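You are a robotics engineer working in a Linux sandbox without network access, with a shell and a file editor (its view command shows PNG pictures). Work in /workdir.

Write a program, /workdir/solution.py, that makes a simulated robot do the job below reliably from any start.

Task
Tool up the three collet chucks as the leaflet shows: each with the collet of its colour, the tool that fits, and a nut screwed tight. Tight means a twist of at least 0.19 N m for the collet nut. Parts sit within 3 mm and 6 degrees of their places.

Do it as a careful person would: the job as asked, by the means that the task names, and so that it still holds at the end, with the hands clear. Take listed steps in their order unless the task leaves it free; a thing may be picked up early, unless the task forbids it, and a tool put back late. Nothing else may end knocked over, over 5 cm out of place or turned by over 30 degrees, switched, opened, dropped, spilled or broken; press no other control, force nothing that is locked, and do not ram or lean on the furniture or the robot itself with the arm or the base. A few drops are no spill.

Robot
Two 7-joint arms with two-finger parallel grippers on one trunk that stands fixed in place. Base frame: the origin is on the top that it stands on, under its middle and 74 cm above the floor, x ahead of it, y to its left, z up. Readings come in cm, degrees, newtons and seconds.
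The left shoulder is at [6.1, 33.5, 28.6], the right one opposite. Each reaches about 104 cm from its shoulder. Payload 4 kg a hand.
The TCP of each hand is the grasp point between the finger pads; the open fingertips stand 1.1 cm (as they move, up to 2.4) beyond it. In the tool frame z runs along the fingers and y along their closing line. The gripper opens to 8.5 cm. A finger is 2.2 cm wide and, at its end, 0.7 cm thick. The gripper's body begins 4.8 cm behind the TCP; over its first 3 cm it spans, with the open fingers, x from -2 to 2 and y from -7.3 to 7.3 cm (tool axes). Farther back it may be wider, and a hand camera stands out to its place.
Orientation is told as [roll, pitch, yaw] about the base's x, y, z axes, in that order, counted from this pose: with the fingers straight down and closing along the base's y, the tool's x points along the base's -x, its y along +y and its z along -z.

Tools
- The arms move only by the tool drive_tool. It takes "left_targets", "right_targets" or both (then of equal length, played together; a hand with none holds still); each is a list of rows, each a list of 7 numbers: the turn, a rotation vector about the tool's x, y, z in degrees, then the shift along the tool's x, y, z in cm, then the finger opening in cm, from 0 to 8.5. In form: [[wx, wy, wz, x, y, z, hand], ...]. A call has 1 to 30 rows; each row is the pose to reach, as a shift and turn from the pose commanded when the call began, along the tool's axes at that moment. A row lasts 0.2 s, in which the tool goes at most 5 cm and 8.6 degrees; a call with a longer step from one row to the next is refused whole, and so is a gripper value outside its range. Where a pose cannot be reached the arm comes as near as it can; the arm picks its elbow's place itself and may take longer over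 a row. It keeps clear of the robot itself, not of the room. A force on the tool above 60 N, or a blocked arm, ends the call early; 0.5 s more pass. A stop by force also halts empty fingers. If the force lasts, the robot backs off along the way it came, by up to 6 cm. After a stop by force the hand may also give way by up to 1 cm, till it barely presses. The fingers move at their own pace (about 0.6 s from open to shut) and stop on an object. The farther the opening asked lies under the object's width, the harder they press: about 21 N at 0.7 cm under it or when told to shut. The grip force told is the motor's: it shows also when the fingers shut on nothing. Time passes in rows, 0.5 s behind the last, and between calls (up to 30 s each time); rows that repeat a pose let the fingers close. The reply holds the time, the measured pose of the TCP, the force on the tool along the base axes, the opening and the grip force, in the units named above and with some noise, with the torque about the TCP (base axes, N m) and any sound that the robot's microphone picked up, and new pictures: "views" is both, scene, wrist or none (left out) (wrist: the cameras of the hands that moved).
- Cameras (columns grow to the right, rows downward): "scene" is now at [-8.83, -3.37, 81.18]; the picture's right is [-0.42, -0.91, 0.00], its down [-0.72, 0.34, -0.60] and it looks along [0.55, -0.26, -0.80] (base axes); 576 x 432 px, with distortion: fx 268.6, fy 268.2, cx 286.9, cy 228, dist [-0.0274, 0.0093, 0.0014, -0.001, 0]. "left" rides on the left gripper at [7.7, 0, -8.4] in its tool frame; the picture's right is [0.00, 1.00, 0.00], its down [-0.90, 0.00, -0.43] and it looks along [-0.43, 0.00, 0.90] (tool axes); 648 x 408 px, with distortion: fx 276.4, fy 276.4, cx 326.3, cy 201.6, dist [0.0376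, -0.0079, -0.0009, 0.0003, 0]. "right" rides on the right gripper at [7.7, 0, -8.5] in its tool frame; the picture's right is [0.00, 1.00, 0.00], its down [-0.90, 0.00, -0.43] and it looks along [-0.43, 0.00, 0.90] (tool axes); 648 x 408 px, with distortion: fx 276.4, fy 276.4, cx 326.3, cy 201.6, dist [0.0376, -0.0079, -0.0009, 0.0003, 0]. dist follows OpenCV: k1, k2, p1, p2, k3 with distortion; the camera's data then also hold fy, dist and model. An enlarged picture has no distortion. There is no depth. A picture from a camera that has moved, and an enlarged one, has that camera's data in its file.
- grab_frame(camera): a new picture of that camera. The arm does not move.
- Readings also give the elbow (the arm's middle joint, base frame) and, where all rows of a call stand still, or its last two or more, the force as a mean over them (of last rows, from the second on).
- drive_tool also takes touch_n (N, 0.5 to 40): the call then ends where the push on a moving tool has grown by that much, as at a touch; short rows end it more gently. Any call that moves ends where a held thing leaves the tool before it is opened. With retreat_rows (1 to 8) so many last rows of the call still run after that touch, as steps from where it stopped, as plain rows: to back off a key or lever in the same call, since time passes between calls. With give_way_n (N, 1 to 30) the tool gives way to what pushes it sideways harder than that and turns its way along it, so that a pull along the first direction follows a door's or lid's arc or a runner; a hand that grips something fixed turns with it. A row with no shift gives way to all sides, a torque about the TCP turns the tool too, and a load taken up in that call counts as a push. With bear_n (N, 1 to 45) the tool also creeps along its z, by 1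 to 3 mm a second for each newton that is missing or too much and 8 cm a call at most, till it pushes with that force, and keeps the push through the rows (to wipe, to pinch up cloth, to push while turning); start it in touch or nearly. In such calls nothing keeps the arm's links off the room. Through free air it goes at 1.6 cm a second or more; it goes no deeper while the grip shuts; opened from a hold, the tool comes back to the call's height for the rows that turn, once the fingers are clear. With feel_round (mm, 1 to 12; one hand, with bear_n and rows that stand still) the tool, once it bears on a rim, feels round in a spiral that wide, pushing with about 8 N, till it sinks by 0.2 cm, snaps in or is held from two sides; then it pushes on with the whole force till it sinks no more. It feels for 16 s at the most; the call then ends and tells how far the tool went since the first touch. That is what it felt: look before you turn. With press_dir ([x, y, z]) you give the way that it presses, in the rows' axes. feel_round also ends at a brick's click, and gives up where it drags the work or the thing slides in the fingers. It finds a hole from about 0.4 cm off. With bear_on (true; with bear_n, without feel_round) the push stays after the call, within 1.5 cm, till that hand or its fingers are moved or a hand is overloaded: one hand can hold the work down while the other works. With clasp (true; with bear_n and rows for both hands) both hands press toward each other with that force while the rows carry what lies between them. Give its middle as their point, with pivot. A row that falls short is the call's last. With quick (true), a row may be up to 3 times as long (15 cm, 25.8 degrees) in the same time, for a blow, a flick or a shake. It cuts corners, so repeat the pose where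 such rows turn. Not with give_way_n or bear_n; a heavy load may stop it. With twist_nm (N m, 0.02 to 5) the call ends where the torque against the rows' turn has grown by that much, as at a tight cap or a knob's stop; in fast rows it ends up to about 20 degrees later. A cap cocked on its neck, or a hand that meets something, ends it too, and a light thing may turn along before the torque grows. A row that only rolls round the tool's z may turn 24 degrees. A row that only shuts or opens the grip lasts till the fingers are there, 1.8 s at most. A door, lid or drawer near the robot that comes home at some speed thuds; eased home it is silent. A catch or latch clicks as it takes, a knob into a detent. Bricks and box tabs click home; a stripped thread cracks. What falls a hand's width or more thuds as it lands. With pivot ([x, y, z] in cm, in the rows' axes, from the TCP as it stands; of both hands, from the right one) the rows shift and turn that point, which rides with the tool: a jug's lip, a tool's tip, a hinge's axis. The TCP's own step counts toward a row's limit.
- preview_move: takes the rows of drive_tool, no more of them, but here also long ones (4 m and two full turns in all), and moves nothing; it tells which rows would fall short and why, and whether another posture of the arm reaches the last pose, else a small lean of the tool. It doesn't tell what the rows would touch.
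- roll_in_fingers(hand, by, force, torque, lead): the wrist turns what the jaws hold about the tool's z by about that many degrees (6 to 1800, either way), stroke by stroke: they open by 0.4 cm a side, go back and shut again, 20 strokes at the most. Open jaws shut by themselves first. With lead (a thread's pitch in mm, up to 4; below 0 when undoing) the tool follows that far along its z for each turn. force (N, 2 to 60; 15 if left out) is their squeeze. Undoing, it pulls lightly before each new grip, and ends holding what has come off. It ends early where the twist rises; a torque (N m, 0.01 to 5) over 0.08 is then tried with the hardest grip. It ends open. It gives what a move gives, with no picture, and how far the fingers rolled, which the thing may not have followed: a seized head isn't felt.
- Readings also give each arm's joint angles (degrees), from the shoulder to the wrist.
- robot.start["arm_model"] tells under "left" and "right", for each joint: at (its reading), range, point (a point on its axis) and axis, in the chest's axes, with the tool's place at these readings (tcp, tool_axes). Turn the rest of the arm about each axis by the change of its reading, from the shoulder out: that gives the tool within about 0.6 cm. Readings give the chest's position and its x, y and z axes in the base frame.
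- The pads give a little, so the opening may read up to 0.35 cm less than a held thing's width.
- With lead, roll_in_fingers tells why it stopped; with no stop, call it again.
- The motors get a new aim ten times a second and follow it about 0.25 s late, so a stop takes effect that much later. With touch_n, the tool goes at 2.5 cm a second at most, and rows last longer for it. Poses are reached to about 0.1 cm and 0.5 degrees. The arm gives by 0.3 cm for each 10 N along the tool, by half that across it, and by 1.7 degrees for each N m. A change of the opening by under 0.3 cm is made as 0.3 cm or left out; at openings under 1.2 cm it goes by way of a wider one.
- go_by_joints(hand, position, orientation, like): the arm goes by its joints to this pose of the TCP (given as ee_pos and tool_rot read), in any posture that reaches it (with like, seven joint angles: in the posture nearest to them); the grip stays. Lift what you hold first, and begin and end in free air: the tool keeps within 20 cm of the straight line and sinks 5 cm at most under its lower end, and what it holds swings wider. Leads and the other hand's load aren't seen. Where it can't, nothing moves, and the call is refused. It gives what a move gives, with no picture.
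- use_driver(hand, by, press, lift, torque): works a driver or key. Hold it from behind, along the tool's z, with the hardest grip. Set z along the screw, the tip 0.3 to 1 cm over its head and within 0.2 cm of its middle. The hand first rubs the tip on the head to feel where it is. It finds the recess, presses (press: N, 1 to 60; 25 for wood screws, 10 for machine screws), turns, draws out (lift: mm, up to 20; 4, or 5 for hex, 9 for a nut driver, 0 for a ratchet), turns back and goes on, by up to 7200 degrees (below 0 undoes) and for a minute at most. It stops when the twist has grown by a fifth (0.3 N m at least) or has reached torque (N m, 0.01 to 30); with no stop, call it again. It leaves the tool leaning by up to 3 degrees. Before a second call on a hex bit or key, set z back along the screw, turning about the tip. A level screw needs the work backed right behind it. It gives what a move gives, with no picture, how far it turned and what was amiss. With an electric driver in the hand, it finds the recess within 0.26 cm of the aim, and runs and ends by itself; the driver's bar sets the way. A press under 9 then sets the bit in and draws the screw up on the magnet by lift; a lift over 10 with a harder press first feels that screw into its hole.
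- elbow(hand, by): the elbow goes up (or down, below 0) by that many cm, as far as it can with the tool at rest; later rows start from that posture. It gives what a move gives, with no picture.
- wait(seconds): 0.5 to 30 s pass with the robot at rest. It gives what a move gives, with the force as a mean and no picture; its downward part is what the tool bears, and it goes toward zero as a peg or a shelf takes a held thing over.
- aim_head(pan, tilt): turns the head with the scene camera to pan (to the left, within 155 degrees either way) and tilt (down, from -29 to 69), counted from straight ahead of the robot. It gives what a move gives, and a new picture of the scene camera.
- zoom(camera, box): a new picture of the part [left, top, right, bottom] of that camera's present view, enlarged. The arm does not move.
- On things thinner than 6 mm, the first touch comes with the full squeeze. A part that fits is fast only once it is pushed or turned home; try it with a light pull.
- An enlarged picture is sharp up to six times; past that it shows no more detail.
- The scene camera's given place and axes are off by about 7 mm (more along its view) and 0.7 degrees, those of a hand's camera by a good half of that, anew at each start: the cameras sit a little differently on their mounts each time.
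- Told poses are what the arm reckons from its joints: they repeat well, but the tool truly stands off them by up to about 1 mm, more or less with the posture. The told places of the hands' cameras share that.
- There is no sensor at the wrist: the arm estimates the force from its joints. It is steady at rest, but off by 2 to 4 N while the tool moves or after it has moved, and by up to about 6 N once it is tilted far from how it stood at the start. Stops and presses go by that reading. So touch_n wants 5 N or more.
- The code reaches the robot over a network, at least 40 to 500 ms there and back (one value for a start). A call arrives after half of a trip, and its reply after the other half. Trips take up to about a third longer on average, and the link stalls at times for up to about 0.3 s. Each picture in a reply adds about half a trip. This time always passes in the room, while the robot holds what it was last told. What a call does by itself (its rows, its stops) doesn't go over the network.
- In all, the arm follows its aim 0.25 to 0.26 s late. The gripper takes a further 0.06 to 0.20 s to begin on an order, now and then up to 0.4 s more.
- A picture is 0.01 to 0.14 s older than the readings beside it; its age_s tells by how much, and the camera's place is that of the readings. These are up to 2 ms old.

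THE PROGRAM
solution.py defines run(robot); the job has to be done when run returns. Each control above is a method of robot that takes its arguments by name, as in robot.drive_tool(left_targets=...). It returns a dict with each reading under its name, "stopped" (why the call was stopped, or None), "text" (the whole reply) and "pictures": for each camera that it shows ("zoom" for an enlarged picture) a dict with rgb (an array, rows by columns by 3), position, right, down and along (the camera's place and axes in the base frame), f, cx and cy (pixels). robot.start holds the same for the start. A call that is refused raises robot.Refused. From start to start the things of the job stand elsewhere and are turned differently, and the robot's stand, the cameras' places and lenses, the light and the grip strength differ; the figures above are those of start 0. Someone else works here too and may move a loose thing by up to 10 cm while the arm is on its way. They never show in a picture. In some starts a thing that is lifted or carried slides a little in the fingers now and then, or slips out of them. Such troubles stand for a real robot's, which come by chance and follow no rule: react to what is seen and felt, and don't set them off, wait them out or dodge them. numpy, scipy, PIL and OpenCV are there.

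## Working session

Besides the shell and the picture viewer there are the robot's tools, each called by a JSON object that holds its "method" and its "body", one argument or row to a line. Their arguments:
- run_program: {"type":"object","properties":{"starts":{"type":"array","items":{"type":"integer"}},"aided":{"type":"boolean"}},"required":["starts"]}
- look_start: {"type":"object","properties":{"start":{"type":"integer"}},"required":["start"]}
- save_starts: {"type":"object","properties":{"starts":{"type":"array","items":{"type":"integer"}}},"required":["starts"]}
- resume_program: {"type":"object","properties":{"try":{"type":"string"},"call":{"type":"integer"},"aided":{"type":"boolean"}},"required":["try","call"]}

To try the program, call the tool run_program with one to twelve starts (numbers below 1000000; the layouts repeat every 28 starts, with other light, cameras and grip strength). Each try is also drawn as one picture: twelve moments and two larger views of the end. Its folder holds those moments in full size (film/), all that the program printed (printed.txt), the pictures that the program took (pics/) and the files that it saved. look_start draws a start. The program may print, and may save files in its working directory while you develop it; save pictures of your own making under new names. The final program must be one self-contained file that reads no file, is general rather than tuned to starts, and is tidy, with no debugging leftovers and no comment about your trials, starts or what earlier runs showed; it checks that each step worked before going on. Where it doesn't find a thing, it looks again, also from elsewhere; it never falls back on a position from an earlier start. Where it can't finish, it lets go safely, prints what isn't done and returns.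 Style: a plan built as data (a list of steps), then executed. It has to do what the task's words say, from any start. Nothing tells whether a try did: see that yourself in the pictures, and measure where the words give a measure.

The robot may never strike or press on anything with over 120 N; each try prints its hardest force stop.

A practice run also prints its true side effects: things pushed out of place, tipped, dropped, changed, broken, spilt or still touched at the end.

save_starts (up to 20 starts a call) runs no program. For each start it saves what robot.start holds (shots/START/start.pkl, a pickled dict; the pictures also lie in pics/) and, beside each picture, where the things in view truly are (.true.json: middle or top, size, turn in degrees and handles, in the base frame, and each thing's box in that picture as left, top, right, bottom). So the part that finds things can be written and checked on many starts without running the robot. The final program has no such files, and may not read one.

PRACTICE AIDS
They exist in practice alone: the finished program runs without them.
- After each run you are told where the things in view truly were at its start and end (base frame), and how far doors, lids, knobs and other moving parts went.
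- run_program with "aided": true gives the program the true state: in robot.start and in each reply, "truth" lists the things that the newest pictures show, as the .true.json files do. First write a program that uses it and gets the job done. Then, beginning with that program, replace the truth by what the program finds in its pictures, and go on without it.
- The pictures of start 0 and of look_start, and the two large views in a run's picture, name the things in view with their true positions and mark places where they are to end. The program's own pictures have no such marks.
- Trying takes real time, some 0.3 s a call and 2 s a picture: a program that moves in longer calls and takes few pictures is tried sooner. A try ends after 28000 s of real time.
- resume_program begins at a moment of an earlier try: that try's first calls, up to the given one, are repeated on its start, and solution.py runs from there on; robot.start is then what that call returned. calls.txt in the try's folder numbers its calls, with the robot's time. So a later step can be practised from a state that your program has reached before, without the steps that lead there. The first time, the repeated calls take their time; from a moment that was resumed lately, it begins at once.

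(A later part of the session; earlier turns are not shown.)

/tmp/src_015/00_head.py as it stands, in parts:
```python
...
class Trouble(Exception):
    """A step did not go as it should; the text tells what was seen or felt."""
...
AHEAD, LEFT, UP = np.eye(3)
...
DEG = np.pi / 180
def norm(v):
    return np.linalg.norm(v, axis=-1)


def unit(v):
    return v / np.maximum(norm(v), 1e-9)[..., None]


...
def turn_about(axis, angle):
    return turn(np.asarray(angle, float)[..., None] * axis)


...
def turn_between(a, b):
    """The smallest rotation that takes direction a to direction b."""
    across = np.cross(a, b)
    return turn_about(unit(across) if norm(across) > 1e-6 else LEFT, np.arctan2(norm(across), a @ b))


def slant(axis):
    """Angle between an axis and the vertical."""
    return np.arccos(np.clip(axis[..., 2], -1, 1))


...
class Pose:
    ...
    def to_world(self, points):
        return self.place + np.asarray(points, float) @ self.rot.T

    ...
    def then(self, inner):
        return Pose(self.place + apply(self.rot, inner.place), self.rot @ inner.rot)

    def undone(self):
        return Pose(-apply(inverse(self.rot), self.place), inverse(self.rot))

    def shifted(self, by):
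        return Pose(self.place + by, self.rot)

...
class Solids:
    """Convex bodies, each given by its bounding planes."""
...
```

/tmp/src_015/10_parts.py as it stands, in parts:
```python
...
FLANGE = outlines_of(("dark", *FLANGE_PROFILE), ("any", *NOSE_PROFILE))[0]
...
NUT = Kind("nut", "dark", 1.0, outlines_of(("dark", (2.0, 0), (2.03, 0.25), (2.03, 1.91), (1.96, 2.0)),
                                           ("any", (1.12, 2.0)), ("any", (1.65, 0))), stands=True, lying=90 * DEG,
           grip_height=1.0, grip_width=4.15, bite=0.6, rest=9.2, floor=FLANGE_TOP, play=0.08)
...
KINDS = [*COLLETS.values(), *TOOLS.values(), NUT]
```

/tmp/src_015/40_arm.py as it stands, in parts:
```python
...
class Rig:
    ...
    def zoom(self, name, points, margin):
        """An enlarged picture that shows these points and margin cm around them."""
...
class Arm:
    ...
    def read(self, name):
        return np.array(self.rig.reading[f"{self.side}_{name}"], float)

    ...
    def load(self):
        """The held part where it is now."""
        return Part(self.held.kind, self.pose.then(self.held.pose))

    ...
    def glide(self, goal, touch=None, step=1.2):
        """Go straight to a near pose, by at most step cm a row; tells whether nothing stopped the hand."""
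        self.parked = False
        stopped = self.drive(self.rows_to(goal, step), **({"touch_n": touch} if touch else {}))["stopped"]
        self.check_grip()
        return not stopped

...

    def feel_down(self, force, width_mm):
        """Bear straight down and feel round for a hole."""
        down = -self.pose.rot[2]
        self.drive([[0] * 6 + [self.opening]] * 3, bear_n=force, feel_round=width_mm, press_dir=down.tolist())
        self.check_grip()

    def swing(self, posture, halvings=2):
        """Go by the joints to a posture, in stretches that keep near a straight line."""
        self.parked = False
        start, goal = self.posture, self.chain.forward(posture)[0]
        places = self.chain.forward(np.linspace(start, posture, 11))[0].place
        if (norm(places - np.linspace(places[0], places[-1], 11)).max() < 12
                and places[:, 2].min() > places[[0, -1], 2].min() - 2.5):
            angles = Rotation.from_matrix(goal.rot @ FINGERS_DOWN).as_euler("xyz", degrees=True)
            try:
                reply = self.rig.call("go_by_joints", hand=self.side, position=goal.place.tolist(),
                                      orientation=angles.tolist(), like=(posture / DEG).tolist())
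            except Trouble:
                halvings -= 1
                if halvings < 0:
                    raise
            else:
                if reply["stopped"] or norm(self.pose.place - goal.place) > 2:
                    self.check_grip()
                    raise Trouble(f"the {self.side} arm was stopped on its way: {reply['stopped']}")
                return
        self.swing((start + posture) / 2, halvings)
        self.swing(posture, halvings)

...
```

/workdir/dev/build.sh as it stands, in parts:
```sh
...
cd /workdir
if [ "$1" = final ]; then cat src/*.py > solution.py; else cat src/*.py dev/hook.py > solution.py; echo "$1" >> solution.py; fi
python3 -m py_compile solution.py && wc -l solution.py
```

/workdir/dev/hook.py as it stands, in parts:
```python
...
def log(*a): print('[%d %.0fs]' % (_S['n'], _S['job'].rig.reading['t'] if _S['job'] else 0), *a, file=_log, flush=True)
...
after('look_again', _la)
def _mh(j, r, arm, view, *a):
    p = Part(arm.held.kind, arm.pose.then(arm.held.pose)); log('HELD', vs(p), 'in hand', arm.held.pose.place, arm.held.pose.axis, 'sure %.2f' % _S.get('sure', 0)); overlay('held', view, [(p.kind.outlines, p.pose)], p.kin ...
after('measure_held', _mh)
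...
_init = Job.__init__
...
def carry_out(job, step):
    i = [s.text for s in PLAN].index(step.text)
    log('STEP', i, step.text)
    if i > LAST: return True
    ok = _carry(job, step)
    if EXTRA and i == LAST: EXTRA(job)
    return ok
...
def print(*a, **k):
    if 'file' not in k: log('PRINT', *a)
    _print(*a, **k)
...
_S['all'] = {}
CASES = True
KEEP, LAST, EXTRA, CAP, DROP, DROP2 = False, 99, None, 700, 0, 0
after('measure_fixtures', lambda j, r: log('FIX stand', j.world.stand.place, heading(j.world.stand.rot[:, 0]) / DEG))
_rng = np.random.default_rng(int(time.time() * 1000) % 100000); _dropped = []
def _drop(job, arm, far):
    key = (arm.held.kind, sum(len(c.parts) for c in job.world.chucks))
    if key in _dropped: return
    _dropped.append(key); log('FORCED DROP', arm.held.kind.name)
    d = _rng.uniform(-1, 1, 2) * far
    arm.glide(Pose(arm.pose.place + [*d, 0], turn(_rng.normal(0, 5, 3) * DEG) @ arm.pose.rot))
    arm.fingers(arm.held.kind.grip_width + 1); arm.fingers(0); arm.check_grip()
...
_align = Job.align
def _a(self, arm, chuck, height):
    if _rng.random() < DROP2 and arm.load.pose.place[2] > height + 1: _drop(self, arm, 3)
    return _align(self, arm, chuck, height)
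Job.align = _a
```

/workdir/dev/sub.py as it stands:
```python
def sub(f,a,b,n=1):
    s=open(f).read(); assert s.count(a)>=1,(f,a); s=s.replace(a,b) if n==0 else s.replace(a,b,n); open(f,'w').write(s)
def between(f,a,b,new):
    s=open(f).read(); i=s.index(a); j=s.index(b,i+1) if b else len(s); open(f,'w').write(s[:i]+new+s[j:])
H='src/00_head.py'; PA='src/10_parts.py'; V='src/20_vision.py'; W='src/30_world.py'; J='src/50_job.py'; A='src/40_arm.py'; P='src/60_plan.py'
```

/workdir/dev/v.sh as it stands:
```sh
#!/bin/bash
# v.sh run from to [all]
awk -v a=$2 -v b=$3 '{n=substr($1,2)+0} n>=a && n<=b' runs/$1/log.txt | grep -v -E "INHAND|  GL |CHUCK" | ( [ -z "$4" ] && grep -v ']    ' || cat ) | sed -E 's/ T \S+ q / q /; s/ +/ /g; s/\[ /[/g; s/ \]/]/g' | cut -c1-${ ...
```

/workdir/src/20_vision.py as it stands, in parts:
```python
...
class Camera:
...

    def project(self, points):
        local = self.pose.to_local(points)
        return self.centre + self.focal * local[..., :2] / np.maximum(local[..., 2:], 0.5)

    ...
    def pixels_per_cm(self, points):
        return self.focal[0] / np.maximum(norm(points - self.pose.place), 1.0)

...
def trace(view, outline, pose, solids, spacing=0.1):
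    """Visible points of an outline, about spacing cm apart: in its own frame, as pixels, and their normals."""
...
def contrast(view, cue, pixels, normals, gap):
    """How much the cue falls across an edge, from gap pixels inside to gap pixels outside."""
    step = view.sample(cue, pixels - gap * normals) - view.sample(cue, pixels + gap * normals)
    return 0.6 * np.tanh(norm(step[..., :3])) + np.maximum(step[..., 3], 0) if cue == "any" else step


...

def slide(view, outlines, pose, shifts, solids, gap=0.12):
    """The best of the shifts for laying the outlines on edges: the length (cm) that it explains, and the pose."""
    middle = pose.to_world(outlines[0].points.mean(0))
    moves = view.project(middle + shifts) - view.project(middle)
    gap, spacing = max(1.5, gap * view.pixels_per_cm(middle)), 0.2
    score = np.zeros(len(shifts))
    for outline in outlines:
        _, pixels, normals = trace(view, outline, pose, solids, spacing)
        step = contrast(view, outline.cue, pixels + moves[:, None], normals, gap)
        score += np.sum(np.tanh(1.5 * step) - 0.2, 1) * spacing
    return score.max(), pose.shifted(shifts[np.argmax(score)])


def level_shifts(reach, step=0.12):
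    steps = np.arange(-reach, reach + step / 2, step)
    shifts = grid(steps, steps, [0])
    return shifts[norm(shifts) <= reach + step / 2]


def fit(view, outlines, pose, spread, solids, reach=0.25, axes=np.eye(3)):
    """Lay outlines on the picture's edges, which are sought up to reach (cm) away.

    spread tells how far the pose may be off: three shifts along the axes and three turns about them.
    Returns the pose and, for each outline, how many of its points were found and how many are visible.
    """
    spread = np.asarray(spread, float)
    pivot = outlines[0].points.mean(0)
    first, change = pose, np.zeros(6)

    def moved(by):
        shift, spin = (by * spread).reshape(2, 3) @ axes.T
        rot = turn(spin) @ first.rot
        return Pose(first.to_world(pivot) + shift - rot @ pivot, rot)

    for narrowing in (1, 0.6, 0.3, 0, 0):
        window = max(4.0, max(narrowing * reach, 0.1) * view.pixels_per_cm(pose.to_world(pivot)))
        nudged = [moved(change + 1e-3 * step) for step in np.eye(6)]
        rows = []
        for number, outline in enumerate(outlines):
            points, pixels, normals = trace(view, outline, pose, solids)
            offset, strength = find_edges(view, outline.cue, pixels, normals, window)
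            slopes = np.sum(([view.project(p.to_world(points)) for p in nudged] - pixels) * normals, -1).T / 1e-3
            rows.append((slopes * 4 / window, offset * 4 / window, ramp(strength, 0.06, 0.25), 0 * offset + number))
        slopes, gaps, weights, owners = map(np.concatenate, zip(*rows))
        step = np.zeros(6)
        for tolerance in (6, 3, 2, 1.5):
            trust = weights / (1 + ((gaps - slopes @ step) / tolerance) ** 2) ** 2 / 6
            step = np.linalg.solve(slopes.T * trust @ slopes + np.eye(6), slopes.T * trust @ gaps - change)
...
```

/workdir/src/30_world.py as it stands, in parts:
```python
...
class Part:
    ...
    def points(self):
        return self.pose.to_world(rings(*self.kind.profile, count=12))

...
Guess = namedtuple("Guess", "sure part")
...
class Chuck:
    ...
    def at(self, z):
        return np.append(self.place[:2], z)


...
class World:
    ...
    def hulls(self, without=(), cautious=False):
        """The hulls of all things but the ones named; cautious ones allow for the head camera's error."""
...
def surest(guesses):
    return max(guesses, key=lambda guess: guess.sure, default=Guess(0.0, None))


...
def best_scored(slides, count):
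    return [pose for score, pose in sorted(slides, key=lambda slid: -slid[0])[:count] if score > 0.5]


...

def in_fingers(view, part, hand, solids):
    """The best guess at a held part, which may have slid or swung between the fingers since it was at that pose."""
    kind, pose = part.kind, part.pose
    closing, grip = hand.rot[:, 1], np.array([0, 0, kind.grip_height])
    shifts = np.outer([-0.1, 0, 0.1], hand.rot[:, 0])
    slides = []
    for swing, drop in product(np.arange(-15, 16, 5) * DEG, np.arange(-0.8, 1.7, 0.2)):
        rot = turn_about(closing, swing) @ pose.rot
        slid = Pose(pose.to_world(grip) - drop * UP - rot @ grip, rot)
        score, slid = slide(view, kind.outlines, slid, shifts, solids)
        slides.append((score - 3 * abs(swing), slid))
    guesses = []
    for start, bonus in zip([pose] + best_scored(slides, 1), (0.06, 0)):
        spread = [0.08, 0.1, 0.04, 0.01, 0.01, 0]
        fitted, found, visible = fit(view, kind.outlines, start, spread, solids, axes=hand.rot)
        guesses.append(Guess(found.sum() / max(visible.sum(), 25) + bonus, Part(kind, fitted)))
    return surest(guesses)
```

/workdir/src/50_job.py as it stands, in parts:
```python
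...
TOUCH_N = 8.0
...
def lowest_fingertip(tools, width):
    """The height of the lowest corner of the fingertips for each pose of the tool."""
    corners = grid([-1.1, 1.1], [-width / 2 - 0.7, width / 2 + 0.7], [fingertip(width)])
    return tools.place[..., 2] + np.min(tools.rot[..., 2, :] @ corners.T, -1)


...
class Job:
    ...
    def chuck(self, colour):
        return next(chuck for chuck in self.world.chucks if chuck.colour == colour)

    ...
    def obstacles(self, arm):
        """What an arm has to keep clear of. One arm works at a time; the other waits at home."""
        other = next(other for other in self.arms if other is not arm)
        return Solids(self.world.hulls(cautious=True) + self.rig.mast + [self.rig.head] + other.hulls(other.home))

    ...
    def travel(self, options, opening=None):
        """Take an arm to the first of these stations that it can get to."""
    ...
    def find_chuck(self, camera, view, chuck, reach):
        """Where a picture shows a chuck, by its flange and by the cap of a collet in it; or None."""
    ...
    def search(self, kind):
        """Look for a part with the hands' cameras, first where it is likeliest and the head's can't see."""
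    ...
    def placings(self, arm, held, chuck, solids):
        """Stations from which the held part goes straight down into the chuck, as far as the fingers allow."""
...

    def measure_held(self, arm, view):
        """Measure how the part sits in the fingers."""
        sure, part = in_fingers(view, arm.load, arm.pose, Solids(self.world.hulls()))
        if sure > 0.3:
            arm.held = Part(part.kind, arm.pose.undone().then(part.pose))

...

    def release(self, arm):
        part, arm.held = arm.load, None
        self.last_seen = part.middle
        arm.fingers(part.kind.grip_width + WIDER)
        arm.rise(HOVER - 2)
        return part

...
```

```bash
cd /workdir; dev/v.sh 016_start17 145 199 all | cut -c1-230
```

```text
[145 249s] drive r [39.65, -28.99, 68.09] [-13.4, 24.8, 157.0] w 3.08 F [-2.1, 0.4, 0.5] q [17 0 10 38 0 114 -27] 
[146 252s] go_by r [49.18, -12.76, 39.92] [-8.3, 14.3, 153.6] w 3.08 F [-0.3, -0.4, -1.1] q [32 11 4 79 6 75 -55] 
[147 255s] go_by r [32.3, -7.44, 11.58] [-0.1, 7.1, 156.1] w 3.08 F [-1.3, -0.8, -0.9] q [50 23 0 120 12 36 -83] 
[147 255s] AT cost 4.0 cpu 0.0
[148 255s] LOOK True deburring brush [34.23 -8.22 2.36] sl84.9 ERR [0.03 0.18 -0.14] tilt 86 sure 0.67
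[149 256s] drive r [32.33, -7.42, 11.58] [-0.1, 7.1, 157.3] w 3.08 F [-0.8, -1.1, -0.7] q [49 23 0 120 12 35 -82] 
[150 261s] drive r [32.35, -7.42, 4.61] [-0.1, 7.1, 157.3] w 3.08 F [1.3, -1.4, -0.1] q [52 32 3 124 14 22 -85] 
[152 262s] drive r [32.36, -7.42, 4.62] [-0.1, 7.1, 156.8] w 1.47 F [-0.5, -1.4, 0.0] q [52 32 3 124 14 22 -85] 
[152 262s] GRIP True deburring brush [34.23 -8.22 2.36] sl84.9 ERR [-0.07 0.08 -0.14] tilt 86 sure 0.51 [5.14 0. 3.23]
[153 266s] drive r [32.3, -7.38, 11.57] [-0.1, 7.1, 156.8] w 1.47 F [-0.5, -1.8, -0.5] q [50 23 0 120 11 36 -82] 
[154 269s] go_by r [35.83, -7.07, 13.58] [13.2, -28.9, 112.6] w 1.47 F [-3.2, -0.6, -1.3] q [19 34 -1 104 -31 62 -64] 
[155 272s] go_by r [58.06, -12.05, 29.87] [-0.7, -77.7, 90.7] w 1.47 F [-1.2, -2.0, 4.6] q [-10 46 0 88 -74 89 -45] 
[156 273s] go_by r [58.02, -12.06, 18.79] [-0.5, -77.6, 90.5] w 1.47 F [-2.3, -2.5, 3.6] q [-10 57 0 89 -74 85 -33] 
[156 273s] AT cost 4.8 cpu 0.1
[157 273s] HELD deburring brush [58.01 -9.99 16.55] sl0.2 ERR [0.01 0.11 0.05] tilt 1 in hand [5.14 0.02 3.24] [-0.98 -0. -0.21] sure 0.77
[158 276s] drive r [57.99, -11.8, 16.97] [-0.6, -77.6, 90.6] w 1.47 F [-2.9, -4.5, 4.8] q [-10 59 0 89 -75 84 -32] 
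[159 276s] HELD deburring brush [57.96 -9.72 14.74] sl0.2 ERR [-0.04 0.18 0.04] tilt 1 in hand [5.13 0.04 3.25] [-0.98 -0. -0.21] sure 0.77
[160 278s] drive r [58.1, -12.01, 16.87] [-0.6, -77.6, 90.6] w 1.47 F [-3.3, -4.7, 2.4] q [-10 59 0 89 -75 85 -32] 
[161 278s] HELD deburring brush [58.07 -9.92 14.66] sl0.2 ERR [-0.03 0.18 0.06] tilt 1 in hand [5.11 0.04 3.25] [-0.98 -0. -0.21] sure 0.79
[162 279s] drive r [58.0, -12.36, 16.9] [-0.7, -77.6, 90.7] w 1.47 F [-1.0, -2.4, 3.4] q [-11 59 0 89 -74 85 -32] 
[163 279s] HELD deburring brush [57.96 -10.25 14.68] sl0.2 ERR [-0.04 0.15 0.08] tilt 1 in hand [5.12 0.05 3.27] [-0.98 -0. -0.21] sure 0.78
[164 281s] drive r [58.06, -12.23, 16.89] [-0.6, -77.6, 90.7] w 1.47 F [-2.3, -2.9, 4.5] q [-11 59 0 89 -74 85 -32] 
[165 281s] HELD deburring brush [58.03 -10.11 14.67] sl0.2 ERR [0.03 0.19 0.07] tilt 1 in hand [5.11 0.04 3.29] [-0.98 -0. -0.21] sure 0.79
[166 282s] drive r [58.05, -12.11, 16.89] [-0.6, -77.6, 90.7] w 1.47 F [-2.7, -3.0, 4.4] q [-11 59 0 89 -74 85 -32] 
[167 282s] HELD deburring brush [58.04 -9.98 14.66] sl0.2 ERR [0.04 0.22 0.06] tilt 1 in hand [5.12 0.02 3.29] [-0.98 -0. -0.21] sure 0.80
[168 284s] drive r [57.97, -12.22, 16.99] [-0.7, -77.6, 90.7] w 1.47 F [-2.0, -3.0, 4.9] q [-11 59 0 89 -74 85 -32] 
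[169 287s] drive r [57.96, -12.21, 16.42] [-1.1, -77.9, 91.3] w 1.47 F [-2.4, -2.6, 5.0] q [-11 60 -1 88 -74 85 -31] ["stopped in row 10 (right hand): the force on the to
[170 288s] drive r [57.98, -12.23, 16.94] [0.8, -77.5, 89.0] w 1.47 F [-1.9, -3.8, 3.2] q [-11 59 0 89 -74 84 -32] 
[171 288s] HELD deburring brush [57.98 -10.1 14.73] sl0.5 ERR [-0.02 0.2 0.13] tilt 2 in hand [5.09 0.01 3.29] [-0.98 -0. -0.21] sure 0.79
[172 290s] drive r [58.09, -12.24, 16.93] [0.8, -77.5, 89.0] w 1.47 F [-1.3, -2.8, 3.8] q [-11 59 0 89 -74 84 -32] 
[173 290s] HELD deburring brush [58.07 -10.1 14.7] sl0.5 ERR [0.07 0.2 0.1] tilt 2 in hand [5.11 0.04 3.3] [-0.98 -0. -0.21] sure 0.76
[174 291s] drive r [58.05, -12.5, 16.93] [0.8, -77.5, 89.0] w 1.47 F [-1.0, -2.0, 5.0] q [-11 59 0 89 -74 85 -32] 
[175 291s] HELD deburring brush [58.05 -10.36 14.68] sl0.5 ERR [0.05 0.14 0.08] tilt 2 in hand [5.13 0.01 3.31] [-0.98 -0. -0.21] sure 0.77
[176 293s] drive r [58.07, -12.14, 16.92] [0.8, -77.5, 89.0] w 1.47 F [-2.0, -4.2, 5.1] q [-11 59 -1 89 -74 84 -32] 
[177 293s] HELD deburring brush [58.07 -9.99 14.7] sl0.5 ERR [-0.03 0.21 0.1] tilt 2 in hand [5.1 0.02 3.31] [-0.98 -0. -0.21] sure 0.78
[178 294s] drive r [58.0, -12.27, 16.86] [0.8, -77.5, 89.0] w 1.47 F [-2.7, -1.7, 4.8] q [-11 59 0 89 -74 84 -32] 
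[179 294s] HELD deburring brush [57.98 -10.11 14.63] sl0.6 ERR [-0.02 0.19 0.13] tilt 2 in hand [5.11 0.04 3.32] [-0.98 -0. -0.21] sure 0.80
[180 296s] drive r [58.08, -12.16, 16.94] [0.6, -77.5, 89.2] w 1.47 F [-2.4, -2.6, 4.1] q [-11 59 -1 89 -74 84 -32] 
[181 296s] HELD deburring brush [58.05 -9.99 14.71] sl0.5 ERR [0.05 0.21 0.11] tilt 2 in hand [5.11 0.05 3.33] [-0.98 -0. -0.21] sure 0.78
[182 298s] drive r [58.03, -12.37, 16.83] [0.8, -77.5, 89.0] w 1.47 F [-2.4, -2.8, 4.6] q [-11 59 0 89 -74 84 -32] 
[183 300s] drive r [58.06, -12.42, 16.43] [0.7, -77.5, 89.1] w 1.47 F [-0.6, -3.7, 5.2] q [-11 60 -1 89 -74 84 -32] ["stopped in row 10 (right hand): the force on the too
[184 317s] drive r [58.42, -12.45, 15.0] [-1.5, -78.0, 91.9] w 1.47 F [-1.1, -3.0, 7.2] q [-12 62 -2 87 -74 84 -31] ['the right tool went since the first touch: [0.36, -0
[185 319s] drive r [58.06, -12.35, 16.83] [1.1, -77.5, 88.9] w 1.47 F [-1.8, -4.5, 3.9] q [-12 59 -2 89 -74 84 -32] 
[186 319s] HELD deburring brush [58.03 -10.19 14.57] sl0.7 ERR [0.03 0.51 -0.13] tilt 13 in hand [5.14 0.04 3.32] [-0.98 -0. -0.21] sure 0.72
[187 321s] drive r [58.05, -12.09, 16.93] [1.1, -77.5, 88.8] w 1.47 F [-2.0, -3.9, 3.5] q [-11 59 -2 89 -74 84 -32] 
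[188 321s] HELD deburring brush [58.07 -9.94 14.65] sl0.8 ERR [0.07 0.56 -0.15] tilt 13 in hand [5.16 -0.01 3.32] [-0.98 -0.01 -0.21] sure 0.72
[189 322s] drive r [58.06, -12.33, 16.9] [1.1, -77.5, 88.8] w 1.47 F [-2.1, -2.9, 4.1] q [-12 59 -2 89 -74 84 -32] 
[190 322s] HELD deburring brush [58.02 -10.18 14.65] sl0.8 ERR [0.02 0.52 -0.15] tilt 13 in hand [5.14 0.05 3.3] [-0.98 -0.01 -0.21] sure 0.70
[191 324s] drive r [58.05, -12.22, 17.02] [1.1, -77.5, 88.8] w 1.47 F [-1.9, -3.0, 4.1] q [-11 59 -2 89 -74 84 -32] 
[192 324s] HELD deburring brush [58.02 -10.08 14.74] sl0.9 ERR [0.02 0.52 -0.16] tilt 13 in hand [5.16 0.04 3.29] [-0.98 -0.01 -0.2] sure 0.72
[193 328s] drive r [58.12, -12.16, 15.48] [1.5, -77.4, 88.4] w 1.47 F [-2.7, -3.9, 2.7] q [-11 61 -2 88 -74 83 -31] ["stopped in row 15 (right hand): the force on the too
[194 341s] drive r [58.28, -13.47, 10.95] [2.2, -78.9, 89.9] w 1.47 F [-2.8, -3.9, 5.8] q [-13 68 -2 82 -71 85 -30] ['the right tool went since the first touch: [0.08, -1
[195 342s] drive r [58.28, -13.47, 10.94] [2.2, -78.8, 89.8] w 3.08 F [-2.7, -3.7, 4.7] q [-13 68 -2 82 -71 85 -30] 
[196 345s] drive r [58.32, -13.48, 15.95] [2.1, -78.8, 89.9] w 3.08 F [-2.3, -3.8, 2.2] q [-13 62 -3 84 -71 86 -33] 
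[197 345s] INSPECT right green None sure 0.00
[198 349s] go_by r [39.62, -28.99, 68.09] [-16.2, 22.9, 150.1] w 3.08 F [1.7, -0.7, -0.8] q [8 0 1 38 0 114 -33] 
[199 349s] INSPECT scene green None sure 0.00
[199 349s] PRINT put the deburring brush into the green chuck: the deburring brush is not seated in the green chuck
```

```bash
cd /workdir; awk '{n=substr($1,2)+0} n>=156 && n<=193' runs/016_start17/log.txt | grep -E " GL |CHUCK" | sed -E 's/ +/ /g' | cut -c1-150
```

```text
[157 273s] CHUCK right green [57.98 -9.74 6.77]
[158 276s] GL r [-0.03 0.26 -1.87] [ 0. -0. 0.05] [ 0. -0.02 0. ]
[159 276s] CHUCK right green None
[160 278s] GL r [ 0.08 -0.26 -0.07] [ 0.03 0.05 -0.03] [ 0. -0. 0.]
[161 278s] CHUCK right green [ 58.01 -10.22 6.77]
[162 279s] GL r [-0.06 -0.3 0.02] [-0.04 -0.05 0.01] [ 0. -0.02 0. ]
[163 279s] CHUCK right green [ 58. -10.12 6.77]
[164 281s] GL r [ 0.04 0.14 -0. ] [ 0.02 -0.01 -0.01] [-0. 0.02 0.1 ]
[165 281s] CHUCK right green [ 57.99 -10. 6.77]
[166 282s] GL r [-0.03 0.12 0.01] [ 0.02 0. -0.01] [0. 0. 0.]
[167 282s] CHUCK right green [ 58.01 -10.1 6.77]
[168 284s] GL r [-0.03 -0.11 0.02] [-0.05 -0. 0.08] [ 0. -0.02 -0.1 ]
[170 288s] GL r [ 0.01 -0.01 0.57] [ 0.01 -0.01 -0.05] [-0.1 0.32 -0.24]
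[171 288s] CHUCK right green [ 58.02 -10.17 6.77]
[172 290s] GL r [ 0.07 -0.06 -0.06] [0.04 0.05 0.05] [0. 0. 0.]
[173 290s] CHUCK right green [ 58.02 -10.3 6.77]
[174 291s] GL r [-0.03 -0.18 -0.02] [-0.01 -0.08 0.02] [0. 0. 0.]
[175 291s] CHUCK right green [ 58.01 -10.07 6.77]
[176 293s] GL r [-0.01 0.31 -0.01] [ 0.03 0.05 -0. ] [-0. -0. 0.]
[177 293s] CHUCK right green [ 58.01 -10.13 6.77]
[178 294s] GL r [-0.04 -0.12 -0.03] [-0.03 -0.01 -0.03] [-0. 0. -0.]
[179 294s] CHUCK right green [ 58. -10.04 6.77]
[180 296s] GL r [0.05 0.09 0.04] [0.03 0.02 0.04] [-0. -0.04 0. ]
[181 296s] CHUCK right green [ 57.98 -10.28 6.77]
[182 298s] GL r [-0.04 -0.26 -0.03] [-0.01 0.05 -0.08] [ 0. 0.04 -0. ]
[185 319s] GL r [-0.39 0.08 1.83] [0.03 0.02 0. ] [0. 0.06 0.19]
[186 319s] CHUCK right green [58.01 -9.96 6.77]
[187 321s] GL r [0.01 0.26 0.11] [-0.02 -0. -0.01] [ 0. 0. -0.1]
[188 321s] CHUCK right green [ 58.03 -10.26 6.77]
[189 322s] GL r [-0.01 -0.29 0.02] [ 0.02 0.05 -0.05] [-0. -0. -0.]
[190 322s] CHUCK right green [ 58. -10.01 6.77]
[191 324s] GL r [0.01 0.21 0.03] [-0.02 -0.1 0.09] [ 0. -0. 0.]
[192 324s] CHUCK right green [ 58. -10.15 6.77]
```

```bash
cd /workdir; cat > dev/held.py <<'EOF'
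import re,sys,glob,numpy as np
# for each insertion: hand tilt, number of aligns, last HELD error, result
for f in sorted(sum((glob.glob(f'runs/{r}_*/log.txt') for r in sys.argv[1:]),[])):
    rot=None; n=0; last=None; stops=0
    for l in open(f):
        m=re.search(r'(?:drive|go_by) ([lr]) \[.*?\] \[(.*?)\] w',l)
        if m: rot=np.array(eval(m[2])); stops+= 'stopped' in l and n>0
        m=re.search(r'^\[(\d+).*HELD (.*?) \[.*ERR \[(.*?)\] tilt (\S+) in hand.*sure (\S+)',l)
        if m: n+=1; last=(m[1],m[2],np.array(m[3].split(),float),m[4],m[5],rot)
        if ('INSPECT' in l or 'PRINT' in l) and n:
            t=np.degrees(np.arccos(np.cos(np.radians(last[5][0]))*np.cos(np.radians(last[5][1]))))
            if t>20: print(f.split('/')[1],last[0],last[1][:9],'hand tilt %.0f (pitch %.0f yaw %.0f)'%(t,last[5][1],last[5][2]),'aligns',n,'stops',stops,'err',last[2],'tilt',last[3],'sure',last[4],'|',l.split('] ')[1][:28] if 'PRINT' in l else ('None' if 'None' in l else 'ok'))
            n=0; stops=0
EOF
python3 dev/held.py 013 014 015 016
```

```text
014_start20 291 nut hand tilt 60 (pitch -60 yaw 60) aligns 2 stops 0 err [-0.05  0.05  0.03] tilt 0 sure 0.90 | ok
014_start9 204 nut hand tilt 30 (pitch 30 yaw -150) aligns 2 stops 0 err [-0.13 -0.25  0.04] tilt 1 sure 0.80 | ok
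014_start9 234 nut hand tilt 45 (pitch 45 yaw -75) aligns 3 stops 0 err [ 0.13 -0.11  0.07] tilt 1 sure 0.99 | ok
015_start10 213 nut hand tilt 30 (pitch 30 yaw -165) aligns 2 stops 0 err [-0.06 -0.07  0.07] tilt 0 sure 0.69 | ok
015_start11 239 nut hand tilt 38 (pitch -38 yaw 165) aligns 2 stops 0 err [ 0.17 -0.03  0.06] tilt 0 sure 0.75 | ok
015_start12 101 red colle hand tilt 62 (pitch -62 yaw 90) aligns 2 stops 0 err [-0.07 -0.16  0.04] tilt 2 sure 0.74 | ok
015_start12 233 nut hand tilt 52 (pitch 52 yaw -75) aligns 2 stops 0 err [0.05 0.01 0.11] tilt 0 sure 0.78 | ok
015_start2 175 nut hand tilt 30 (pitch 30 yaw -30) aligns 2 stops 0 err [ 0.03 -0.06  0.07] tilt 0 sure 0.62 | ok
015_start2 202 nut hand tilt 22 (pitch 22 yaw 165) aligns 2 stops 0 err [0.07 0.05 0.1 ] tilt 0 sure 0.76 | ok
015_start3 229 nut hand tilt 30 (pitch 30 yaw -75) aligns 3 stops 0 err [-0.07  0.16  0.13] tilt 0 sure 0.79 | ok
015_start4 197 nut hand tilt 22 (pitch 22 yaw -165) aligns 2 stops 0 err [0.05 0.01 0.06] tilt 0 sure 0.72 | ok
015_start4 223 nut hand tilt 30 (pitch 30 yaw 180) aligns 2 stops 0 err [0.08 0.08 0.06] tilt 1 sure 0.83 | ok
015_start5 202 nut hand tilt 22 (pitch 22 yaw -165) aligns 2 stops 0 err [-0.04  0.11  0.02] tilt 0 sure 0.75 | ok
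015_start5 230 nut hand tilt 30 (pitch 30 yaw 165) aligns 2 stops 0 err [-0.08  0.07  0.09] tilt 0 sure 0.82 | ok
015_start6 218 nut hand tilt 22 (pitch 22 yaw -165) aligns 2 stops 0 err [-0.06 -0.   -0.05] tilt 0 sure 0.53 | ok
016_start14 135 green col hand tilt 61 (pitch -61 yaw -75) aligns 6 stops 4 err [-0.08  0.26 -0.11] tilt 3 sure 0.74 | PRINT put the green collet i
016_start14 304 nut hand tilt 22 (pitch 22 yaw -165) aligns 2 stops 0 err [ 0.   -0.18  0.09] tilt 0 sure 0.78 | ok
016_start17 192 deburring hand tilt 78 (pitch -78 yaw 89) aligns 16 stops 5 err [ 0.02  0.52 -0.16] tilt 13 sure 0.72 | None
016_start17 222 deburring hand tilt 76 (pitch 76 yaw -90) aligns 2 stops 0 err [ 0.02 -0.    0.1 ] tilt 0 sure 0.84 | ok
016_start17 321 nut hand tilt 30 (pitch 30 yaw -150) aligns 2 stops 0 err [ 0.07 -0.01  0.07] tilt 0 sure 0.73 | ok
016_start17 401 nut hand tilt 83 (pitch 83 yaw -91) aligns 2 stops 0 err [ 0.02 -0.03  0.1 ] tilt 0 sure 0.73 | ok
016_start18 523 grinding  hand tilt 82 (pitch -82 yaw 91) aligns 12 stops 1 err [-0.09 -0.02  0.11] tilt 2 sure 0.76 | ok
016_start19 144 red colle hand tilt 61 (pitch 61 yaw -75) aligns 2 stops 0 err [ 0.05 -0.05  0.23] tilt 0 sure 0.71 | ok
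016_start19 217 deburring hand tilt 90 (pitch 90 yaw 37) aligns 7 stops 1 err [-0.03  0.11 -0.01] tilt 0 sure 0.91 | ok
016_start19 263 edge find hand tilt 79 (pitch 78 yaw -90) aligns 3 stops 0 err [-0.04  0.04  0.04] tilt 0 sure 0.99 | ok
016_start19 361 nut hand tilt 68 (pitch -68 yaw 91) aligns 3 stops 0 err [-0.1  -0.02 -0.08] tilt 1 sure 0.87 | ok
016_start19 428 nut hand tilt 68 (pitch -68 yaw 105) aligns 3 stops 0 err [-0.13 -0.02 -0.06] tilt 1 sure 0.85 | ok
016_start21 99 yellow co hand tilt 70 (pitch -70 yaw 90) aligns 4 stops 1 err [-0.   -0.09  0.03] tilt 2 sure 0.82 | ok
016_start21 194 red colle hand tilt 64 (pitch 64 yaw -150) aligns 2 stops 0 err [-0.1   0.01  0.2 ] tilt 0 sure 0.70 | ok
016_start21 318 deburring hand tilt 80 (pitch 80 yaw -90) aligns 2 stops 0 err [ 0.    1.32 -0.69] tilt 26 sure 0.59 | None
016_start21 356 deburring hand tilt 79 (pitch 79 yaw -90) aligns 3 stops 0 err [0.01 0.09 0.08] tilt 0 sure 0.82 | ok
```

```bash
cd /workdir; W=200 dev/v.sh 016_start14 108 141 all | sed -E 's/ q \[[^]]*\]//' ; grep -E "^\[(12[0-9]) " runs/016_start14/log.txt | grep stopped | head -2 | cut -c130-600
```

```text
[108 176s] SCAN scene ['edge finder [23.92 -7.23 5.3] sl0.0 ERR [-0.58 -0.23 1.4] tilt 0', 'green collet [45.96 -24.11 1.15] sl82.9 ERR [0.06 -0.21 0.05] tilt 83'] missing ['yellow collet'] cpu 2.1
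[108 176s] SURVEY [('red collet', [52.7, -1.9, 1.7], 0), ('grinding point', [30.0, -7.3, 3.9], 0), ('deburring brush', [35.6, -7.3, 3.9], 0), ('nut', [81.6, 0.2, 1.0], 0), ('nut', [68.6, -23.7, 1.0], 
[108 176s] PLAN green collet [45.96 -24.11 1.15] sl82.9 ERR [0.06 -0.21 0.05] tilt 83 left cost 3.3 tilt 22 cpu 1.4
[109 186s] drive l [35.75, 16.71, 68.1] [28.1, -1.0, -117.0] w 4.08 F [-0.5, -1.2, -1.9] 
[110 188s] go_by l [50.64, -6.63, 44.5] [15.4, 11.8, -133.4] w 4.08 F [0.1, 0.4, -0.7] 
[111 191s] go_by l [44.44, -24.59, 9.83] [-0.1, 22.3, -164.6] w 4.08 F [-1.2, 0.8, -0.9] 
[111 191s] AT cost 3.3 cpu 0.0
[112 191s] LOOK True green collet [46.02 -23.92 1.31] sl85.4 ERR [0.12 -0.02 0.21] tilt 83 sure 0.71
[113 193s] drive l [44.44, -24.33, 10.09] [0.0, 24.1, -165.3] w 4.08 F [-0.2, 1.0, -3.1] 
[114 198s] drive l [44.45, -24.28, 2.92] [0.1, 24.6, -165.2] w 4.08 F [-1.1, -1.6, -0.3] 
[116 200s] drive l [44.45, -24.3, 2.94] [0.2, 24.6, -165.2] w 2.35 F [-0.9, -1.9, -0.3] 
[116 200s] GRIP True green collet [46.02 -23.92 1.31] sl85.4 ERR [0.02 -0.02 0.21] tilt 82 sure 0.73 [2.34 0. 3.02]
[117 204s] drive l [44.42, -24.29, 9.93] [0.1, 24.5, -165.2] w 2.35 F [-1.2, -0.9, -2.6] 
[118 206s] go_by l [39.94, -17.57, 17.95] [0.2, 24.5, -165.2] w 2.35 F [-0.3, -0.4, -1.7] 
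[119 210s] go_by l [35.54, -15.09, 12.89] [2.0, -28.0, -133.3] w 2.35 F [-2.2, 0.3, 0.7] 
[120 214s] go_by l [57.61, -8.61, 20.48] [0.3, -60.8, -75.2] w 2.35 F [-2.3, -1.1, -0.5] 
[121 215s] go_by l [57.69, -8.69, 15.43] [0.2, -60.8, -75.1] w 2.35 F [-3.0, -1.0, 2.6] 
[121 215s] AT cost 5.9 cpu 0.1
[122 215s] HELD green collet [58.08 -10.16 13.68] sl0.1 ERR [-0.02 0.24 -0.12] tilt 3 in hand [2.27 -0.01 3.01] [-0.87 0. -0.49] sure 0.72
[123 218s] drive l [57.48, -8.54, 13.47] [0.3, -60.8, -75.2] w 2.35 F [-2.4, -1.4, 2.2] 
[124 218s] HELD green collet [57.87 -9.98 11.67] sl0.3 ERR [-0.13 0.22 -0.13] tilt 3 in hand [2.33 0. 3.] [-0.87 0. -0.48] sure 0.67
[125 220s] drive l [57.69, -8.7, 13.47] [0.3, -60.8, -75.2] w 2.35 F [-2.0, -1.8, 0.8] 
[126 220s] HELD green collet [58.12 -10.15 11.7] sl0.3 ERR [-0.08 0.25 -0.1] tilt 3 in hand [2.29 0.04 3.01] [-0.88 0. -0.48] sure 0.65
[127 224s] drive l [57.73, -8.69, 12.75] [0.3, -60.8, -75.2] w 2.35 F [-0.7, -0.6, 2.9] ["stopped in row 10 (left hand): the force on the tool changed by as much as was as
[128 225s] drive l [57.61, -8.8, 13.44] [0.3, -60.8, -75.2] w 2.35 F [-0.2, -1.3, -1.1] 
[129 225s] HELD green collet [58.05 -10.25 11.68] sl0.3 ERR [-0.05 0.25 -0.02] tilt 3 in hand [2.29 0.04 3.01] [-0.88 0. -0.48] sure 0.75
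[130 228s] drive l [57.64, -8.79, 12.75] [0.3, -60.8, -75.2] w 2.35 F [-0.6, -0.4, 3.6] ["stopped in row 8 (left hand): the force on the tool changed by as much as was ask
[131 230s] drive l [57.66, -8.78, 13.46] [0.3, -60.8, -75.2] w 2.35 F [-0.2, -0.3, 0.2] 
[132 230s] HELD green collet [58.08 -10.23 11.66] sl0.4 ERR [-0.02 0.27 -0.04] tilt 3 in hand [2.32 0.02 3.02] [-0.88 0. -0.48] sure 0.79
[133 233s] drive l [57.68, -8.82, 12.74] [0.4, -61.2, -75.4] w 2.35 F [-1.1, -0.2, 2.8] ["stopped in row 9 (left hand): the force on the tool changed by as much as was ask
[134 234s] drive l [57.61, -8.68, 13.49] [-0.3, -60.6, -74.8] w 2.35 F [0.1, 0.1, -0.1] 
[135 234s] HELD green collet [58.02 -10.14 11.69] sl0.7 ERR [-0.08 0.26 -0.11] tilt 3 in hand [2.31 0.02 3.03] [-0.88 0. -0.48] sure 0.74
[136 237s] drive l [57.62, -8.62, 12.62] [-0.3, -60.4, -74.7] w 2.35 F [-0.3, 1.1, 1.2] ["stopped in row 9 (left hand): the force on the tool changed by as much as was ask
[137 239s] drive l [57.63, -8.8, 13.51] [-0.3, -60.6, -74.8] w 2.35 F [-1.1, -0.5, 0.9] 
[137 239s] PRINT put the green collet into the green chuck: the green collet does not go into the green chuck
[138 240s] go_by l [57.66, -8.76, 18.56] [-0.3, -60.5, -74.7] w 2.35 F [-0.5, -1.7, -0.8] 
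[139 247s] go_by l [26.14, -20.04, 11.7] [0.4, -17.6, 146.7] w 0.0 F [-1.3, -2.2, -1.2] ['stopped (left hand): the held thing left the tool; the commanded pose is now the me
[139 247s] PRINT emptying the left hand: the green collet slipped out of the fingers
[140 250s] go_by l [35.73, 16.83, 68.11] [11.2, 26.0, 176.0] w 0.0 F [2.7, -1.7, 0.2] 
[141 250s] INSPECT scene yellow None sure 0.00
7  -31] ["stopped in row 10 (left hand): the force on the tool changed by as much as was asked; the commanded pose now lies on the row's line, as far along as the tool got"]
```

```bash
cd /workdir; for f in runs/01[345]_*/log.txt; do grep -B2 -A60 "PRINT.*slipped" $f | grep -E "drive.*left the tool|go_by.*left the tool|PRINT.*slipped|PLAN" | awk -v f=$f '/left the tool/{d=$0} /PRINT/{p=1} /PLAN/&&p{print substr(f,6,11), substr(d,1,60), "->", substr($0,index($0,"PLAN")+5,75); p=0}' | sed -E 's/ +/ /g'; done; ls runs/016_start21/c30* runs/016_start21/c29*
```

```text
013_start13 [104 187s] drive l [51.72, 55.53, 7.18] [0.3, -0.1, 75.0] -> red collet [51.79 56.11 1.7 ] sl0.0 ERR [-0.11 0.11 0. ] tilt 0 left co
013_start20 [36 71s] drive r [58.77, -2.5, 10.34] [0.0, -0.1, 104.6] -> yellow collet [46.42 -7.96 1.16] sl83.0 ERR [-0.18 0.04 0.06] tilt 83 le
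014_start13 [147 281s] go_by l [54.66, 40.96, 15.13] [-0.5, 0.3, 71.3 -> edge finder [56.25 43.86 3.9 ] sl0.0 ERR [ 1.05 0.86 -1.4 ] tilt 0 left c
014_start20 [54 104s] drive l [72.41, 25.15, 10.13] [0.2, 0.2, -105.2 -> green collet [72.43 25.22 1.7 ] sl0.0 ERR [0.13 0.02 0. ] tilt 0 left cos
014_start20 [139 250s] drive l [75.3, 7.07, 12.44] [0.0, 7.1, 165.0] -> edge finder [75.5 7.06 3.9 ] sl0.0 ERR [0. 0.06 0. ] tilt 0 left cost
014_start20 [139 250s] drive l [75.3, 7.07, 12.44] [0.0, 7.1, 165.0] -> nut [ 2.13 10.35 1. ] sl0.0 ERR [ 0.03 -0.05 0. ] tilt 0 right cost 3.0
015_start12 [73 172s] go_by r [60.71, -3.77, 15.14] [0.4, -0.2, -158. -> red collet [55.07 8.13 1.03] sl77.5 ERR [ 0.07 0.03 -0.07] tilt 83 right
015_start23 [75 160s] drive r [28.78, 7.15, 8.13] [0.0, -6.9, -179.8] -> red collet [28.55 7.96 1.7 ] sl0.0 ERR [0.25 0.06 0. ] tilt 0 left cost 
015_start23 [155 310s] go_by r [26.09, 28.16, 18.04] [-0.3, -6.9, 141 -> edge finder [26.39 30.73 3.5 ] sl0.0 ERR [ 0.99 0.83 -1.8 ] tilt 0 right 
015_start23 [200 400s] go_by r [30.69, -4.91, 13.26] [0.0, 0.3, 126.0 -> nut [ 26.71 -28.84 1. ] sl0.0 ERR [0.21 0.06 0. ] tilt 0 left cost 2.2 
015_start8/ [136 268s] drive r [24.43, -7.04, 11.34] [0.0, 0.1, 15.2] -> edge finder [23.87 -7.07 5.3 ] sl0.0 ERR [-0.63 0.03 1.4 ] tilt 0 right 
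015_start8/ [165 303s] go_by r [29.96, -4.19, 15.53] [0.1, 0.3, 11.0] -> nut [ 76.23 -33.82 1. ] sl0.0 ERR [ 0.13 -0.02 0. ] tilt 0 right cost 
runs/016_start21/c292_scan.pkl
runs/016_start21/c296_scan.pkl
runs/016_start21/c302_look_again.pkl
runs/016_start21/c305_look_again.pkl
runs/016_start21/c308_grip.pkl
```

```bash
cd /workdir; cp -r src /tmp/src_016; python3 - <<'EOF'
exec(open('dev/sub.py').read())
sub(V,'''    def project(self, points):
        local''','''    def anchor(self, known, seen):
        """Move across the line of sight, so that what appeared to be at seen appears to be at known."""
        sight, off = unit(known - self.pose.place), known - seen
        self.pose = self.pose.shifted(off - sight * (sight @ off))

    def project(self, points):
        local''')
between(V,'def slide(','def level_shifts','''def slide(views, outlines, pose, shifts, solids, gap=0.12):
    """The best of the shifts for laying the outlines on edges: the length (cm) that it explains, and the pose."""
    middle, spacing = pose.to_world(outlines[0].points.mean(0)), 0.2
    score = np.zeros(len(shifts))
    for view, outline in product(views, outlines):
        moves = view.project(middle + shifts) - view.project(middle)
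        _, pixels, normals = trace(view, outline, pose, solids, spacing)
        step = contrast(view, outline.cue, pixels + moves[:, None], normals, max(1.5, gap * view.pixels_per_cm(middle)))
        score += np.sum(np.tanh(1.5 * step) - 0.2, 1) * spacing
    return score.max(), pose.shifted(shifts[np.argmax(score)])


''')
sub(V,'''def fit(view, outlines, pose, spread, solids, reach=0.25, axes=np.eye(3)):
    """Lay outlines on the picture's edges''','''def fit(views, outlines, pose, spread, solids, reach=0.25, axes=np.eye(3)):
    """Lay outlines on the pictures' edges''')
sub(V,'''        window = max(4.0, max(narrowing * reach, 0.1) * view.pixels_per_cm(pose.to_world(pivot)))
''','')
sub(V,'''        for number, outline in enumerate(outlines):
''','''        for view, (number, outline) in product(views, enumerate(outlines)):
            window = max(4.0, max(narrowing * reach, 0.1) * view.pixels_per_cm(pose.to_world(pivot)))
''')
import re
for f in (W,J):
    s=open(f).read(); s=re.sub(r'\b(slide|fit)\(view, ',r'\1([view], ',s); open(f,'w').write(s)
between(W,'def in_fingers',None,'''def in_fingers(views, part, hand, solids):
    """The best guess at a held part, which may have slid or swung between the fingers since it was at that pose."""
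    kind, pose = part.kind, part.pose
    closing, grip = hand.rot[:, 1], np.array([0, 0, kind.grip_height])
    # One camera can't tell a swing or a shift along its line of sight well; two can.
    widest, side, deep = (15, 0.1, 0.04) if len(views) == 1 else (45, 0.6, 0.15)
    shifts = np.outer(np.arange(-side, side + 0.01, 0.1), np.cross(closing, UP))
    slides = []
    for swing, drop in product(np.arange(-widest, widest + 1, 5) * DEG, np.arange(-0.8, 1.7, 0.2)):
        rot = turn_about(closing, swing) @ pose.rot
        slid = Pose(pose.to_world(grip) - drop * UP - rot @ grip, rot)
        score, slid = slide(views, kind.outlines, slid, shifts, solids)
        slides.append((score - 3 * abs(swing), slid))
    guesses = []
    for start, bonus in zip([pose] + best_scored(slides, 1), (0.06, 0)):
        spread = [0.08, 0.1, deep, 0.01, 0.01, 0]
        fitted, found, visible = fit(views, kind.outlines, start, spread, solids, axes=hand.rot)
        guesses.append(Guess(found.sum() / max(visible.sum(), 25) + bonus, Part(kind, fitted)))
    return surest(guesses)


''')
between(J,'    def measure_held','    def release','''    def measure_held(self, arm, chuck):
        """Measure how the part sits in the fingers, against the chuck; the head helps where the hand is tilted."""
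        views = []
        for camera in [arm.side] + ["scene"] * int(slant(-arm.pose.axis) > 25 * DEG):
            view = self.rig.zoom(camera, np.vstack([arm.load.points, chuck.place + FLANGE.points]), 0.8)
            place = self.find_chuck(camera, view, chuck, 0.6)
            if place is not None:
                view.anchor(chuck.place, place)
            if place is not None or camera != "scene":
                views.append(view)
        sure, part = in_fingers(views, arm.load, arm.pose, Solids(self.world.hulls()))
        if sure > 0.3:
            arm.held = Part(part.kind, arm.pose.undone().then(part.pose))

    def align(self, arm, chuck, foot):
        """Bring the held part upright, with its foot to that place over the chuck."""
        for _ in range(6):
            self.measure_held(arm, chuck)
            pose = arm.load.pose
            straight = slant(pose.axis) < 1.2 * DEG
            wanted = Pose(foot, pose.rot if straight else turn_between(pose.axis, UP) @ pose.rot)
            off = foot - pose.place
            if straight and norm(off[:2]) < arm.held.kind.play and abs(off[2]) < 0.3:
                return
            if slant(pose.axis) > 8 * DEG:
                self.approach(arm, chuck)
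            else:
                arm.glide(wanted.then(arm.held.pose.undone()), step=0.4)

    def approach(self, arm, chuck):
        options = self.placings(arm, arm.held, chuck, self.obstacles(arm))
        if not options:
            raise Trouble(f"the {arm.held.kind.name} has to be set down and taken in another way")
        self.travel(options)

    def insert(self, arm, chuck):
        """Lower the held part into the chuck. If it meets a rim, try aside along the line that is seen worst."""
        kind = arm.held.kind
        self.approach(arm, chuck)
        for aside in (0, 0, 0.15, -0.15, 0.3, -0.3):
            self.align(arm, chuck, chuck.at(chuck.top + 0.6) + aside * np.cross(arm.pose.rot[:, 1], UP))
            depth = min(arm.load.pose.place[2] - kind.rest - 0.05,
                        lowest_fingertip(arm.pose, kind.grip_width) - kind.floor - 0.2)
            goal = arm.pose.shifted(-depth * UP)
            arm.glide(goal, TOUCH_N, step=0.2)
            if arm.pose.place[2] - goal.place[2] < (0.25 if kind is NUT else 0.4 * depth):
                return self.release(arm)
            arm.glide(goal.shifted(depth * UP), step=0.5)
        raise Trouble(f"the {kind.name} does not go into the {chuck.colour} chuck")

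''')
between(A,'    def feel_down','    def swing','')
s=open('dev/hook.py').read()
s=s.replace("def _mh(j, r, arm, view, *a):\n","def _mh(j, r, arm, *a):\n    view = _S['view']\n")
s=s.replace('''def _a(self, arm, chuck, height):
    if _rng.random() < DROP2 and arm.load.pose.place[2] > height + 1: _drop(self, arm, 3)
    return _align(self, arm, chuck, height)''','''def _a(self, arm, chuck, foot):
    if _rng.random() < DROP2 and arm.load.pose.place[2] > foot[2] + 1: _drop(self, arm, 3)
    return _align(self, arm, chuck, foot)''')
s+='''
_KN = {k.name: k for k in KINDS}
def _Pp(p): return p and Pose(*p)
def _Qq(q): return q and Part(_KN[q[0]], Pose(*q[1]))
def restore(job, st):
    w, g = job.world, job.rig
    for n, p in st['poses'].items(): setattr(w, n, _Pp(p))
    w.bench_size, w.doubt = st['size'], st['doubt']; w.chucks = [Chuck(c, p, [_Qq(q) for q in ps]) for c, p, ps in st['chucks']]
    w.loose = [_Qq(q) for q in st['loose']]; job.disproved = [_Qq(q) for q in st['disproved']]; job.last_seen = st['last_seen']
    g.reading = st['read']; g.mast, g.head, g.mount_errors = st['mast'], st['head'], st['errs']; g.wide['scene'] = dict(g.wide['scene'], **st['scene'])
    for a, h, p, o in zip(job.arms, st['held'], st['parked'], st['opening']): a.held, a.parked, a.opening = _Qq(h), p, o
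    return job
def RESUME(run_name, first=None):
    """Continue the try run_name from the case that was saved at the resumed moment."""
    import glob
    def _i2(self, robot):
        class R: pass
        r = R(); r.start = pickle.load(open('/workdir/shots/%d/start.pkl' % (int(run_name.split('start')[1].split('/')[0]) % 28), 'rb'))
        _init(self, r); self.rig.robot = robot; _S['job'] = self
        restore(self, pickle.load(open(glob.glob('/workdir/runs/' + run_name + '*.pkl')[0], 'rb'))['state'])
        if first: first(self)
    Job.__init__ = _i2
'''
s=s.replace("    if i > LAST: return True","    if i > LAST or i < FIRST: return True").replace("CASES = True\n","CASES, FIRST = True, 0\n")
open('dev/hook.py','w').write(s)
EOF
grep -n "slide(\|fit(" src/*.py | grep -v "\[view\]" | cut -c1-140
grep -E "^\[(14[0-9]|15[0-8]) " runs/016_start17/log.txt | grep STEP; grep STEP runs/016_start17/log.txt | head -12; ls runs/016_start17/c1[45]*; sed -n 155,159p runs/016_start17/calls.txt | cut -c1-100
```

```text
src/20_vision.py:156:def slide(views, outlines, pose, shifts, solids, gap=0.12):
src/20_vision.py:174:def fit(views, outlines, pose, spread, solids, reach=0.25, axes=np.eye(3)):
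src/30_world.py:231:        score, slid = slide(views, kind.outlines, slid, shifts, solids)
src/30_world.py:236:        fitted, found, visible = fit(views, kind.outlines, start, spread, solids, axes=hand.rot)
src/50_job.py:164:        def misfit(x):
src/50_job.py:175:        misfit(least_squares(misfit, np.append([0, 0, 0], list(errors.values()) / spread)).x)
[0 0s] STEP 0 map the bench
[4 8s] STEP 1 calibrate the left camera
[12 27s] STEP 2 calibrate the right camera
[21 47s] STEP 3 measure the fixtures
[24 50s] STEP 4 find the parts
[30 50s] STEP 5 put the yellow collet into the yellow chuck
[47 87s] STEP 6 put the green collet into the green chuck
[63 120s] STEP 7 put the red collet into the red chuck
[105 187s] STEP 8 put the grinding point into the yellow chuck
[122 221s] STEP 9 put the deburring brush into the green chuck
[226 393s] STEP 10 put the edge finder into the red chuck
[267 461s] STEP 11 set a nut on the yellow chuck
runs/016_start17/c143_scan.pkl
runs/016_start17/c147_look_again.pkl
runs/016_start17/c150_grip.pkl
runs/016_start17/c157_measure_held.pkl
runs/016_start17/c159_measure_held.pkl
155 271.9 s go_by_joints
156 273.3 s go_by_joints
157 273.3 s zoom
158 276.0 s drive_tool
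159 276.0 s zoom
```

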